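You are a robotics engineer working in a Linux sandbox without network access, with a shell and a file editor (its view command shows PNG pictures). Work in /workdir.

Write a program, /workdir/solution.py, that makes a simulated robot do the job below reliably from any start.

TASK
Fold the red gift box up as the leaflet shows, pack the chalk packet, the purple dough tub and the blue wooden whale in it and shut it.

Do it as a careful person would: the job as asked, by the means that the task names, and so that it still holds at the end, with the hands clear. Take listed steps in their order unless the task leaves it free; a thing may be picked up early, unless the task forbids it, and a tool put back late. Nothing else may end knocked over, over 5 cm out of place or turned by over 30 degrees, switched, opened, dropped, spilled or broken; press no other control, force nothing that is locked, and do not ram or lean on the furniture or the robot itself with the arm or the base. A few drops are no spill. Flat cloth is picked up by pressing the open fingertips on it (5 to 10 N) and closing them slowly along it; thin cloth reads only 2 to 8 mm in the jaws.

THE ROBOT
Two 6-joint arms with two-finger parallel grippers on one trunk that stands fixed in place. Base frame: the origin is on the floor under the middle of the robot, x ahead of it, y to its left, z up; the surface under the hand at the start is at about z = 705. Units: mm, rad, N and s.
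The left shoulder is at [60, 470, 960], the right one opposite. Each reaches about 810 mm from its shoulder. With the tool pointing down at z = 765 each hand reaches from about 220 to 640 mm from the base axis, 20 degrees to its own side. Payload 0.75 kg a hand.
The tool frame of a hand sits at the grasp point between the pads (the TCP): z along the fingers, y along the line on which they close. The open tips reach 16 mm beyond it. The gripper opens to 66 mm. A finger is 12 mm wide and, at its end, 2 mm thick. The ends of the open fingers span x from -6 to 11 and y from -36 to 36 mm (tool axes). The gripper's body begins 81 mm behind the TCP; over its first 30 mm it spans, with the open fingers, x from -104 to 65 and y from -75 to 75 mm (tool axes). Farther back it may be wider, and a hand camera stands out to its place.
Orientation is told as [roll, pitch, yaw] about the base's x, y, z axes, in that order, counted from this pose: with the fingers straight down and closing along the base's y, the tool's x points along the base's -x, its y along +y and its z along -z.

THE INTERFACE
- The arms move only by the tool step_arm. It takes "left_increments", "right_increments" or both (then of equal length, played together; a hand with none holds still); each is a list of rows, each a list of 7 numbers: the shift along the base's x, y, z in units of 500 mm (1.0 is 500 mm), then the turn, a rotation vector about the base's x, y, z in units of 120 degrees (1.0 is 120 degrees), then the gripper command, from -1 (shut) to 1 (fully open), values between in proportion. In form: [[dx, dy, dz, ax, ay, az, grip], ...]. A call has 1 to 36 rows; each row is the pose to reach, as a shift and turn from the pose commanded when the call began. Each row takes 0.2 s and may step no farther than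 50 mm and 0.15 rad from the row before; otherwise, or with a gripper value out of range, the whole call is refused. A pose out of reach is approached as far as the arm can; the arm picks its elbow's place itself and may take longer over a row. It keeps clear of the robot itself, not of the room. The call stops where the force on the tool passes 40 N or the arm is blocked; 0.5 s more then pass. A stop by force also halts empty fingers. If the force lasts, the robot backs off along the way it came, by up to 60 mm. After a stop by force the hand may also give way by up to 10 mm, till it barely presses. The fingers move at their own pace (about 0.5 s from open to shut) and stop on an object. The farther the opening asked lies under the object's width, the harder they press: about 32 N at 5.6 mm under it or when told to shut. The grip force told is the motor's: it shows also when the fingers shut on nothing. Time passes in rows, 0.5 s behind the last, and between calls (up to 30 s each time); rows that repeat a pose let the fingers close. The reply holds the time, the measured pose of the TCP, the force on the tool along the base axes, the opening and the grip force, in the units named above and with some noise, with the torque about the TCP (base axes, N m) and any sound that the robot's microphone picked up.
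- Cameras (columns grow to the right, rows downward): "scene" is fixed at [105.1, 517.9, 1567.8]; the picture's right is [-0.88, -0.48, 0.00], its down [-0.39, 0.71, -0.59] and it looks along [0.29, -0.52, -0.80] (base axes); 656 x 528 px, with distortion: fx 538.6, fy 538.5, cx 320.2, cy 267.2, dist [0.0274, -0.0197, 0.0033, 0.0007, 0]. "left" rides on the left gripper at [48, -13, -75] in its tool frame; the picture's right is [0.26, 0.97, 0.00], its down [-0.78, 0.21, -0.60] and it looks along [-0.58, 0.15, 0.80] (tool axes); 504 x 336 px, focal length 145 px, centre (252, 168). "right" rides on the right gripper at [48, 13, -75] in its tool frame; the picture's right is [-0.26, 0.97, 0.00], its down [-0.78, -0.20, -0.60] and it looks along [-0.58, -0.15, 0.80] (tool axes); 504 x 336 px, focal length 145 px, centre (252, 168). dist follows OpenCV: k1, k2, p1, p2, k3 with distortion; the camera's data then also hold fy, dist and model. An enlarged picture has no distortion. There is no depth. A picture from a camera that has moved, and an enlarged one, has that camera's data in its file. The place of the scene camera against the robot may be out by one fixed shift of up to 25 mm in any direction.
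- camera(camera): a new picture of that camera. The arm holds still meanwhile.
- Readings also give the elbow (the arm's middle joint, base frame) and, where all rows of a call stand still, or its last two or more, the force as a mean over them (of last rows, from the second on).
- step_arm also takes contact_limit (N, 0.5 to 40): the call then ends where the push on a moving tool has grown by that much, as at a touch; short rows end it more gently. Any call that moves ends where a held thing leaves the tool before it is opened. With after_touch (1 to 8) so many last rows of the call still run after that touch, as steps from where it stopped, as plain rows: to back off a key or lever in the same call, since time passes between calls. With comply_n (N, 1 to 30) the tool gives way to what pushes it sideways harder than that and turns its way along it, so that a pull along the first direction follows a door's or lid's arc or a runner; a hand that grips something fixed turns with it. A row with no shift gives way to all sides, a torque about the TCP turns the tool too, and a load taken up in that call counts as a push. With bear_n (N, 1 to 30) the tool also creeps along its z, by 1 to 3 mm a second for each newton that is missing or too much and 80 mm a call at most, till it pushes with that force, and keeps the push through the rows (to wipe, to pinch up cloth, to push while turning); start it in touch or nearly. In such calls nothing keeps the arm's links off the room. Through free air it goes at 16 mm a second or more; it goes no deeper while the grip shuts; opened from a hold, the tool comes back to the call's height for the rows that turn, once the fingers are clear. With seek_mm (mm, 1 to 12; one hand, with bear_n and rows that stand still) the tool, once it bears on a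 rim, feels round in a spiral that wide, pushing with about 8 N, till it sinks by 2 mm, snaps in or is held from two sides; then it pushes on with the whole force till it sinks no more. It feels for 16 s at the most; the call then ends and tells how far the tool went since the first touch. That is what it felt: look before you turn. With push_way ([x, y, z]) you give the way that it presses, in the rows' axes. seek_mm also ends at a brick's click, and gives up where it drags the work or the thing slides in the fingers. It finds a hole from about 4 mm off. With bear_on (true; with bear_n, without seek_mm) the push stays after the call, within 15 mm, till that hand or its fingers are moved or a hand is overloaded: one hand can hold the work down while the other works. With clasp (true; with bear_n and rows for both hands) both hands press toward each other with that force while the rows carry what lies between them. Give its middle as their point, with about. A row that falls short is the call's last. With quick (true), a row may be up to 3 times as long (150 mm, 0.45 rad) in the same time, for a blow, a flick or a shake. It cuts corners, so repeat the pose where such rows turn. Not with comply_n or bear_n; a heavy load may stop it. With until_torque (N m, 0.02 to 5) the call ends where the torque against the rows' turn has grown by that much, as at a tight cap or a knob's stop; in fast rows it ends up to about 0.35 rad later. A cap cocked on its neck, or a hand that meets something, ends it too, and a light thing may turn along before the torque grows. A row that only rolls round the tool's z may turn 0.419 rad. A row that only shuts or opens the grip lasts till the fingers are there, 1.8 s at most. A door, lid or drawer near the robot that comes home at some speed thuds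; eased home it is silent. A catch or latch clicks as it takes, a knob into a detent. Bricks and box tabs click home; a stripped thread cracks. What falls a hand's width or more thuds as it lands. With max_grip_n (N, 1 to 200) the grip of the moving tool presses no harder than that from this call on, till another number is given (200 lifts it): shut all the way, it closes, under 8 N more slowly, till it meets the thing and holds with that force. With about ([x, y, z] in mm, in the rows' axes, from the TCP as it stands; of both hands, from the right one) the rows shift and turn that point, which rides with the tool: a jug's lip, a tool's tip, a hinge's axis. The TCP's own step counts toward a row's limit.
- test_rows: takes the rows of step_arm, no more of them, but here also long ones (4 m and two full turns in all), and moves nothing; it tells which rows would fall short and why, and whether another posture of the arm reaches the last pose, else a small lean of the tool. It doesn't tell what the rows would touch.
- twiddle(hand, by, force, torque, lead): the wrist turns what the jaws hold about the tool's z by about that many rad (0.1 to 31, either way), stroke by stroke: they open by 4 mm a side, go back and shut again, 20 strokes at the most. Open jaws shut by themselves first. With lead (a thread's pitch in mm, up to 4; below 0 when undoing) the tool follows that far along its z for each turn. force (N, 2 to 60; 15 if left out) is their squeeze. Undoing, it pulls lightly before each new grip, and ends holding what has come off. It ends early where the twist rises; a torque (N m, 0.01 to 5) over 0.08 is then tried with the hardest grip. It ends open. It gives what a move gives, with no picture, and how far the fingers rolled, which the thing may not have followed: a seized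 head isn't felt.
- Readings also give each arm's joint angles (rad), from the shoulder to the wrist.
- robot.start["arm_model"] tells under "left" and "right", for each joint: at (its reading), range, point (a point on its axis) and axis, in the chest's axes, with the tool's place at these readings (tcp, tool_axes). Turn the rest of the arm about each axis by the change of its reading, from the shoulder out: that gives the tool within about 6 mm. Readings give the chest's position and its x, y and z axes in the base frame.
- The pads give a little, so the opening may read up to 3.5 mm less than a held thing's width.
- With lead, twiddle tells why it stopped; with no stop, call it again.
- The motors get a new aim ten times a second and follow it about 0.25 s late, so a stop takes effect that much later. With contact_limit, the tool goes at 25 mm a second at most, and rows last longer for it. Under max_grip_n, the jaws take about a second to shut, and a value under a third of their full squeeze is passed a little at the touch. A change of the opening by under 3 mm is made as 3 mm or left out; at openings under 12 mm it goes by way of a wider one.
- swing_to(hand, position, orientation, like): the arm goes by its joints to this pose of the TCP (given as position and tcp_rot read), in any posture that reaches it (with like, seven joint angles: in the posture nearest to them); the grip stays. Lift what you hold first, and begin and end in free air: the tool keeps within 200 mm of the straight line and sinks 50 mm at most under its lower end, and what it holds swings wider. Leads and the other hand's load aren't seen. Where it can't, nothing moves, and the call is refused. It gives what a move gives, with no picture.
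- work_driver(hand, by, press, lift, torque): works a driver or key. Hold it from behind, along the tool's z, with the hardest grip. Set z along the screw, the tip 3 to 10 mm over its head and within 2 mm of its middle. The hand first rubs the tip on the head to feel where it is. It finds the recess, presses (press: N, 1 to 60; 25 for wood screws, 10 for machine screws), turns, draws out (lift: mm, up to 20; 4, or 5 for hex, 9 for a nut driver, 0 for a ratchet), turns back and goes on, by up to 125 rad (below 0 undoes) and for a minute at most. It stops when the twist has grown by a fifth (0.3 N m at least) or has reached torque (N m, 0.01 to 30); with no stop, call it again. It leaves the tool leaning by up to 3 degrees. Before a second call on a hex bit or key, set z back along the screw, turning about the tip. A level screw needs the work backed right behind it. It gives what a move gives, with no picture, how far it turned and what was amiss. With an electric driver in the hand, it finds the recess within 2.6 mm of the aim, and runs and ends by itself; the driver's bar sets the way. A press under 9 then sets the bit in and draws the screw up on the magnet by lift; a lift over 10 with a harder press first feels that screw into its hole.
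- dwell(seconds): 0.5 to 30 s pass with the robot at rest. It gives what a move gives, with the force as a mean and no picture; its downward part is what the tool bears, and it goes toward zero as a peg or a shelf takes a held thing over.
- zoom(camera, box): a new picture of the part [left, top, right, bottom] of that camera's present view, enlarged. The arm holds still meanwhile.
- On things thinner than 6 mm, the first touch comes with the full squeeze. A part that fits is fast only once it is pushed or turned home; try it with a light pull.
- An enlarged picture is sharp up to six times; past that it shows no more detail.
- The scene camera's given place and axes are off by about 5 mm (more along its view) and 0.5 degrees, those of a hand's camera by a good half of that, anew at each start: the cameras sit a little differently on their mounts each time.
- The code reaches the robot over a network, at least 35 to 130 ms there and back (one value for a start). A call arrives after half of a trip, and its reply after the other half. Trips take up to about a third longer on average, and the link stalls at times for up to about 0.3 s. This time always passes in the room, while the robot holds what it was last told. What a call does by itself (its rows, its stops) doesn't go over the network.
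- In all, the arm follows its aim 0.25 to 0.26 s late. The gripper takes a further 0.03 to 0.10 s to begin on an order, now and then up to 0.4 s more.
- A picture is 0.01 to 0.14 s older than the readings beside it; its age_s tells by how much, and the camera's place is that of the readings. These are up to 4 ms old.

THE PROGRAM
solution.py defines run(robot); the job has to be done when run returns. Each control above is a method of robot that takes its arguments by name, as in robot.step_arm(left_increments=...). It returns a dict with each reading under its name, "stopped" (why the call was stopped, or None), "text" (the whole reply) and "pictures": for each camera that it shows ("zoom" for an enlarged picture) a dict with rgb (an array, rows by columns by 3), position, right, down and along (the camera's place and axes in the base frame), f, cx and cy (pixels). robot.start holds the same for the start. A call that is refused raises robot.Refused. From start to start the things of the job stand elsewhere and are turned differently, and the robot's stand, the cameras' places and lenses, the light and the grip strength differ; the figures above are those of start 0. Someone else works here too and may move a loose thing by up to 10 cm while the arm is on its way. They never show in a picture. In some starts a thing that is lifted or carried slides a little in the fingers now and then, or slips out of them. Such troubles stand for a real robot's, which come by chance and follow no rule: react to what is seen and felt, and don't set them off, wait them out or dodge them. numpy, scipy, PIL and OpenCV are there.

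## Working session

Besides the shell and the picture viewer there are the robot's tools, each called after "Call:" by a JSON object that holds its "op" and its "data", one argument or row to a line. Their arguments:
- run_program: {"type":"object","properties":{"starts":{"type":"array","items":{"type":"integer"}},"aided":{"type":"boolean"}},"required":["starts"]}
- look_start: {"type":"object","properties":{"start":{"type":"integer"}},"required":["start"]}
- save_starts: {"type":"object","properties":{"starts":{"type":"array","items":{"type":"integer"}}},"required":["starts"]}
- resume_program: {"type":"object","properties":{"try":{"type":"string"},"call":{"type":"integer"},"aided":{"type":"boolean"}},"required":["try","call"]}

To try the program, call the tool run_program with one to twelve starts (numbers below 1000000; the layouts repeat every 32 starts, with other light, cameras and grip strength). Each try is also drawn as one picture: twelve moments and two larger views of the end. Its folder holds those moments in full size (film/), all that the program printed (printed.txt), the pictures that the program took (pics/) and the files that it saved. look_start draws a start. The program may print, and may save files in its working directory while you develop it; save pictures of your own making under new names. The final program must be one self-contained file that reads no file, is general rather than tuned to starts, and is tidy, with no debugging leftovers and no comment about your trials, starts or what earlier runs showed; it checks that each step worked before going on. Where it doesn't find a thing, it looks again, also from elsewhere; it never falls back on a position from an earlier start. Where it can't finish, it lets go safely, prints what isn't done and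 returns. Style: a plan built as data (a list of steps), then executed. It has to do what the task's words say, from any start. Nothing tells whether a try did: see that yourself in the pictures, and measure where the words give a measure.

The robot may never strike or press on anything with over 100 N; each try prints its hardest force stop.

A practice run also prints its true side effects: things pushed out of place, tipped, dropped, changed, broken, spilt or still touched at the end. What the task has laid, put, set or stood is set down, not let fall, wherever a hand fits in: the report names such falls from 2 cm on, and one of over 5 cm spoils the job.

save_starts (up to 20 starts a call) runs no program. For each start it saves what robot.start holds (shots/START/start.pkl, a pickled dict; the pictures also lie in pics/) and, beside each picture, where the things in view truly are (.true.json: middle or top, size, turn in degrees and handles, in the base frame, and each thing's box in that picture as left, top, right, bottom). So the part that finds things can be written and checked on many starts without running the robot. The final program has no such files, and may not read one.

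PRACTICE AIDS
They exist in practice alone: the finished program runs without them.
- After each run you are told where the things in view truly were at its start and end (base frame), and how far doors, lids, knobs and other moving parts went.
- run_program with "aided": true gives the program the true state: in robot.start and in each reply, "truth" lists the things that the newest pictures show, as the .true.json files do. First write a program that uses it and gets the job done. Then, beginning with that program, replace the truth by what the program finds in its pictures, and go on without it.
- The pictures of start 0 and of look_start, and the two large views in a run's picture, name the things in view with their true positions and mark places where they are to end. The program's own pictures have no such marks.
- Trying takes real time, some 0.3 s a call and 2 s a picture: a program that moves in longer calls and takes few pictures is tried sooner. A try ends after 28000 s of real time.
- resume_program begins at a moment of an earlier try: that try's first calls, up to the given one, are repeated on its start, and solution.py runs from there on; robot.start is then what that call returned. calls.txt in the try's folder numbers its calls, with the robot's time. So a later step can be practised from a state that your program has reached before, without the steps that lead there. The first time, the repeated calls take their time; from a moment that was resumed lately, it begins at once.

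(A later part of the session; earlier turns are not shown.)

View /workdir/inside.png

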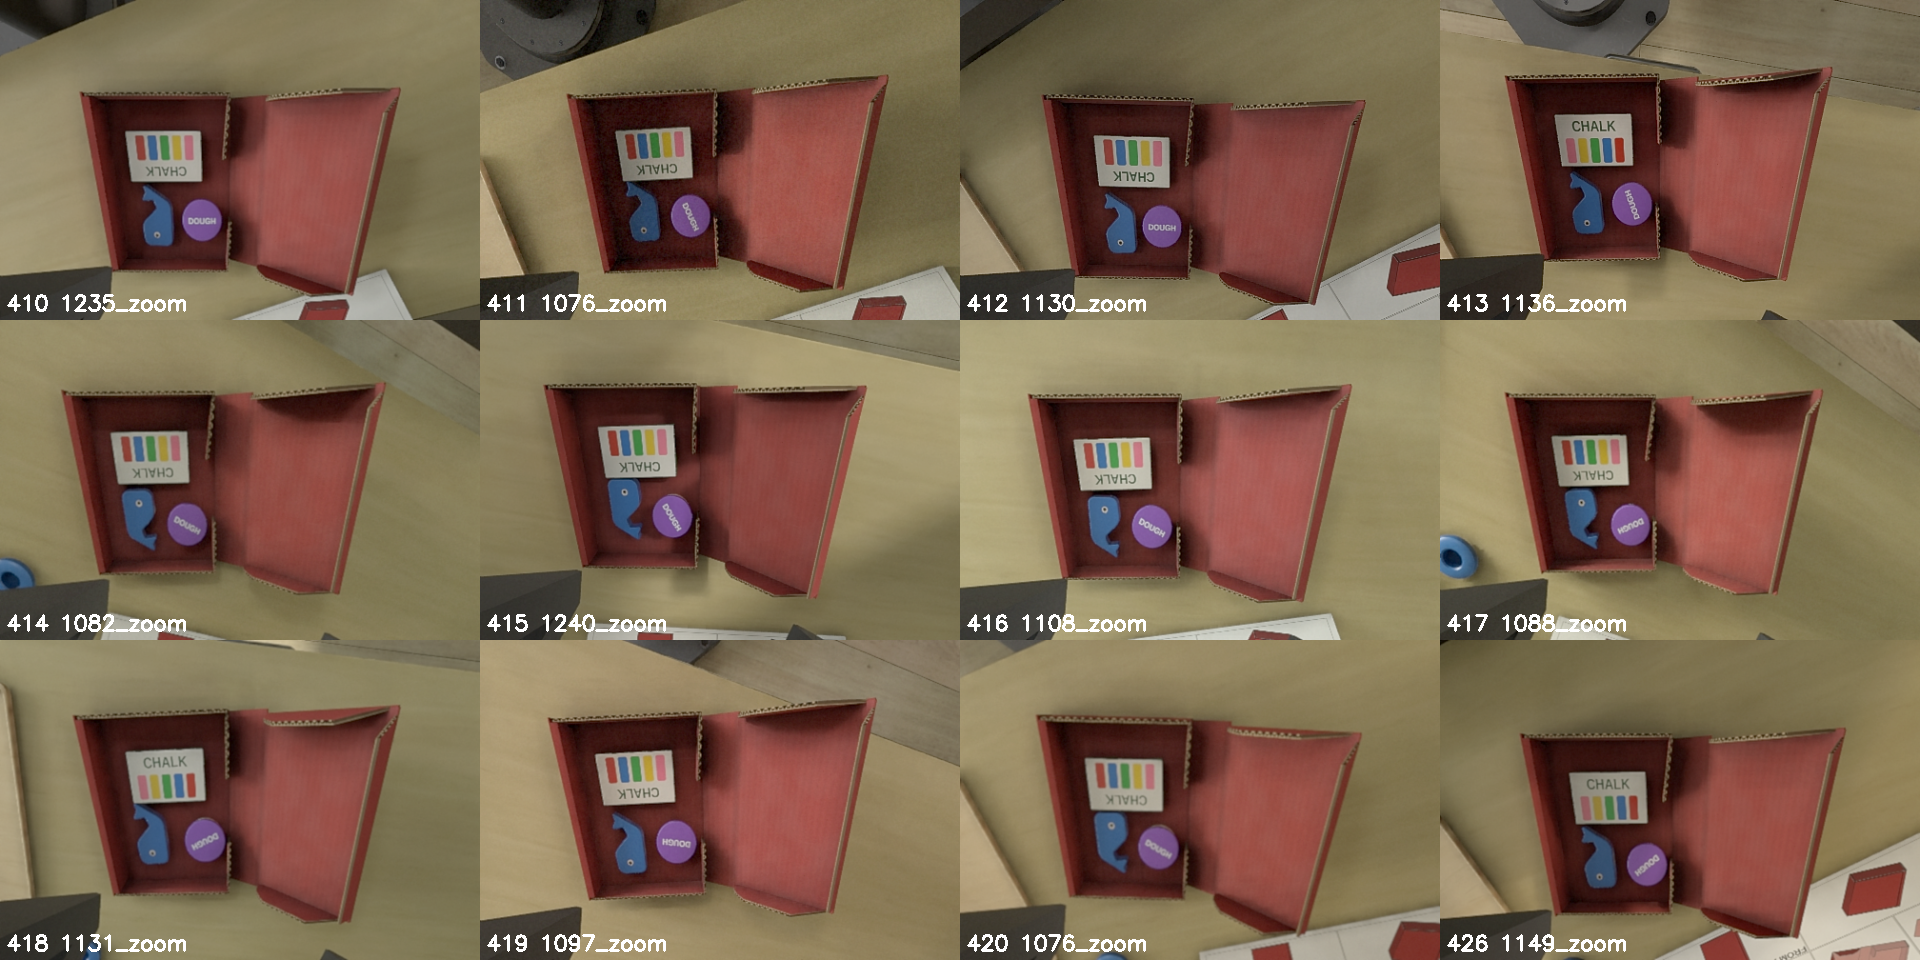

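View /workdir/side.png

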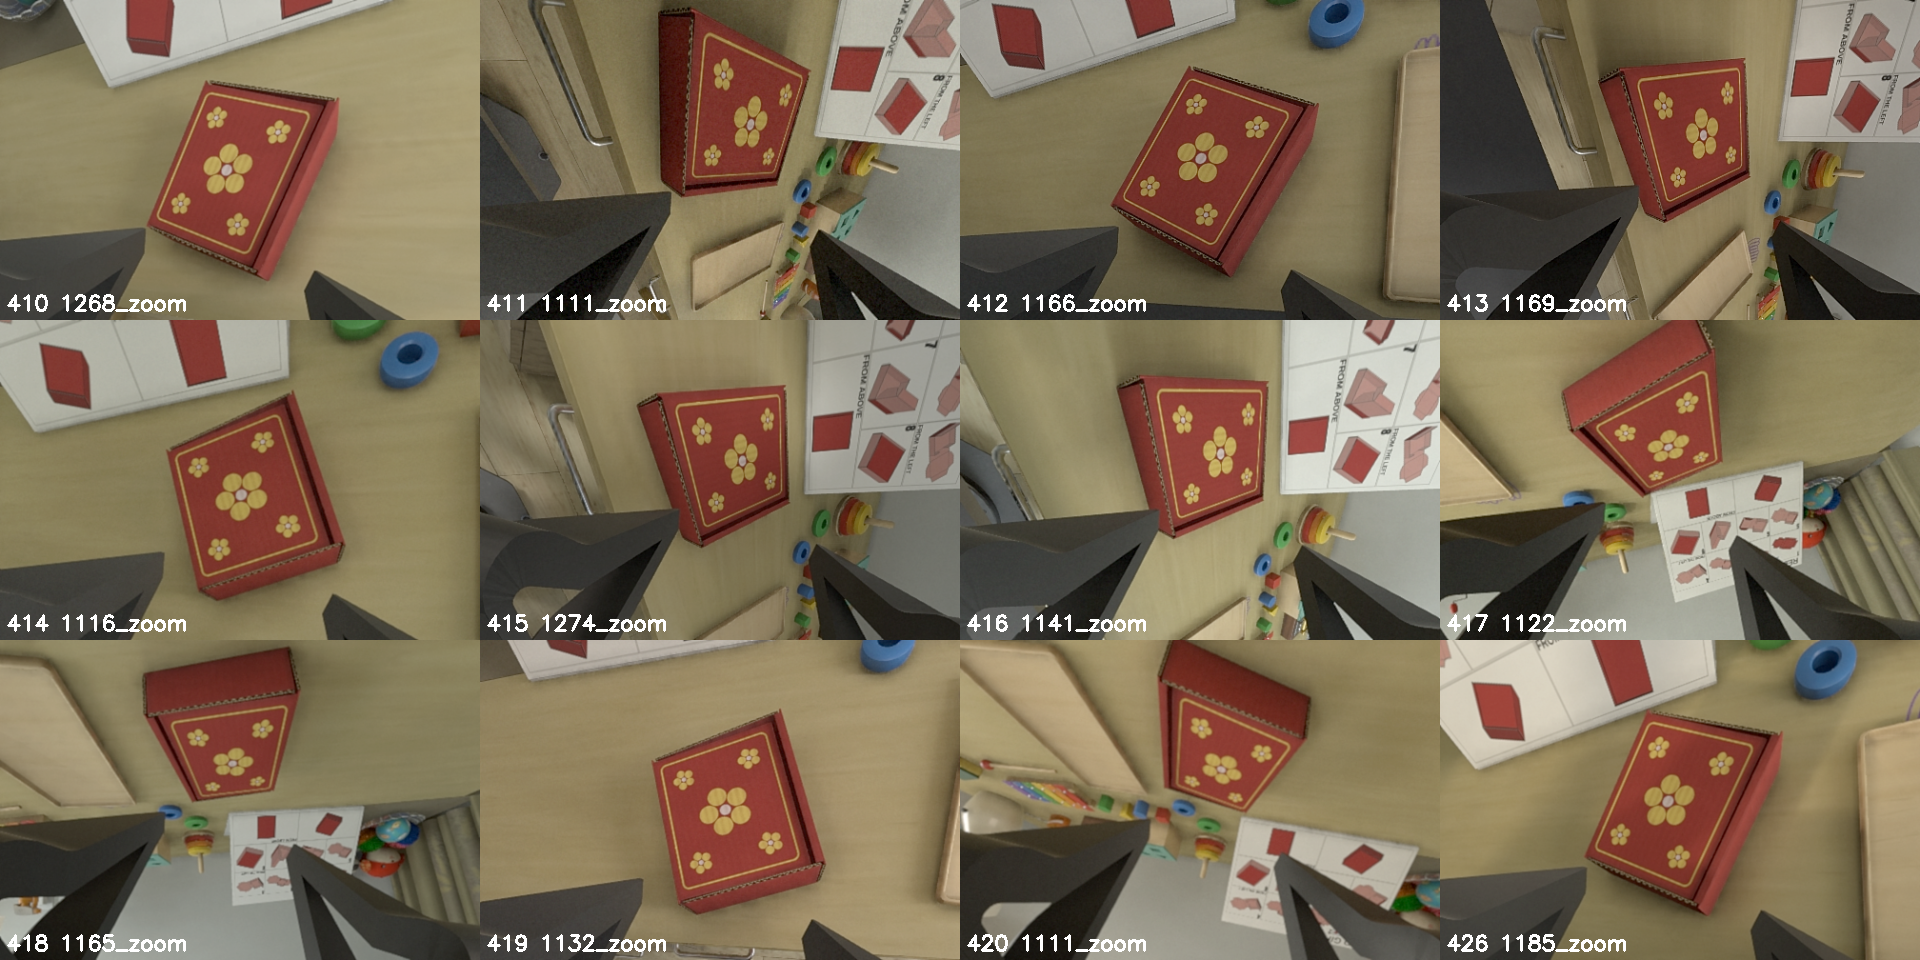

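```bash
cd /workdir; grep -n -i -E "truth|DEV\b|pickle|open\(|imwrite|imread|trial|start [0-9]|run [0-9]|debug|sleep" solution.py; echo "--- prints"; grep -n "print(" solution.py; python3 -m py_compile solution.py && cmp solution.py runs/164_start426/solution.py && echo "compiles, same as tried"
```

```text
935:    def is_open(self, points):
--- prints
2183:                print(f'Trying again to {step.name}, since {why}.')
2221:        print('The box is folded, packed and shut.')
2223:        print(f'Stopped, since {why}. Not done:', ', '.join(step.name for step in to_do) if to_do else 'the whole job')
2228:        print(f'The hands could not be taken clear, since {why}.')
compiles, same as tried
```

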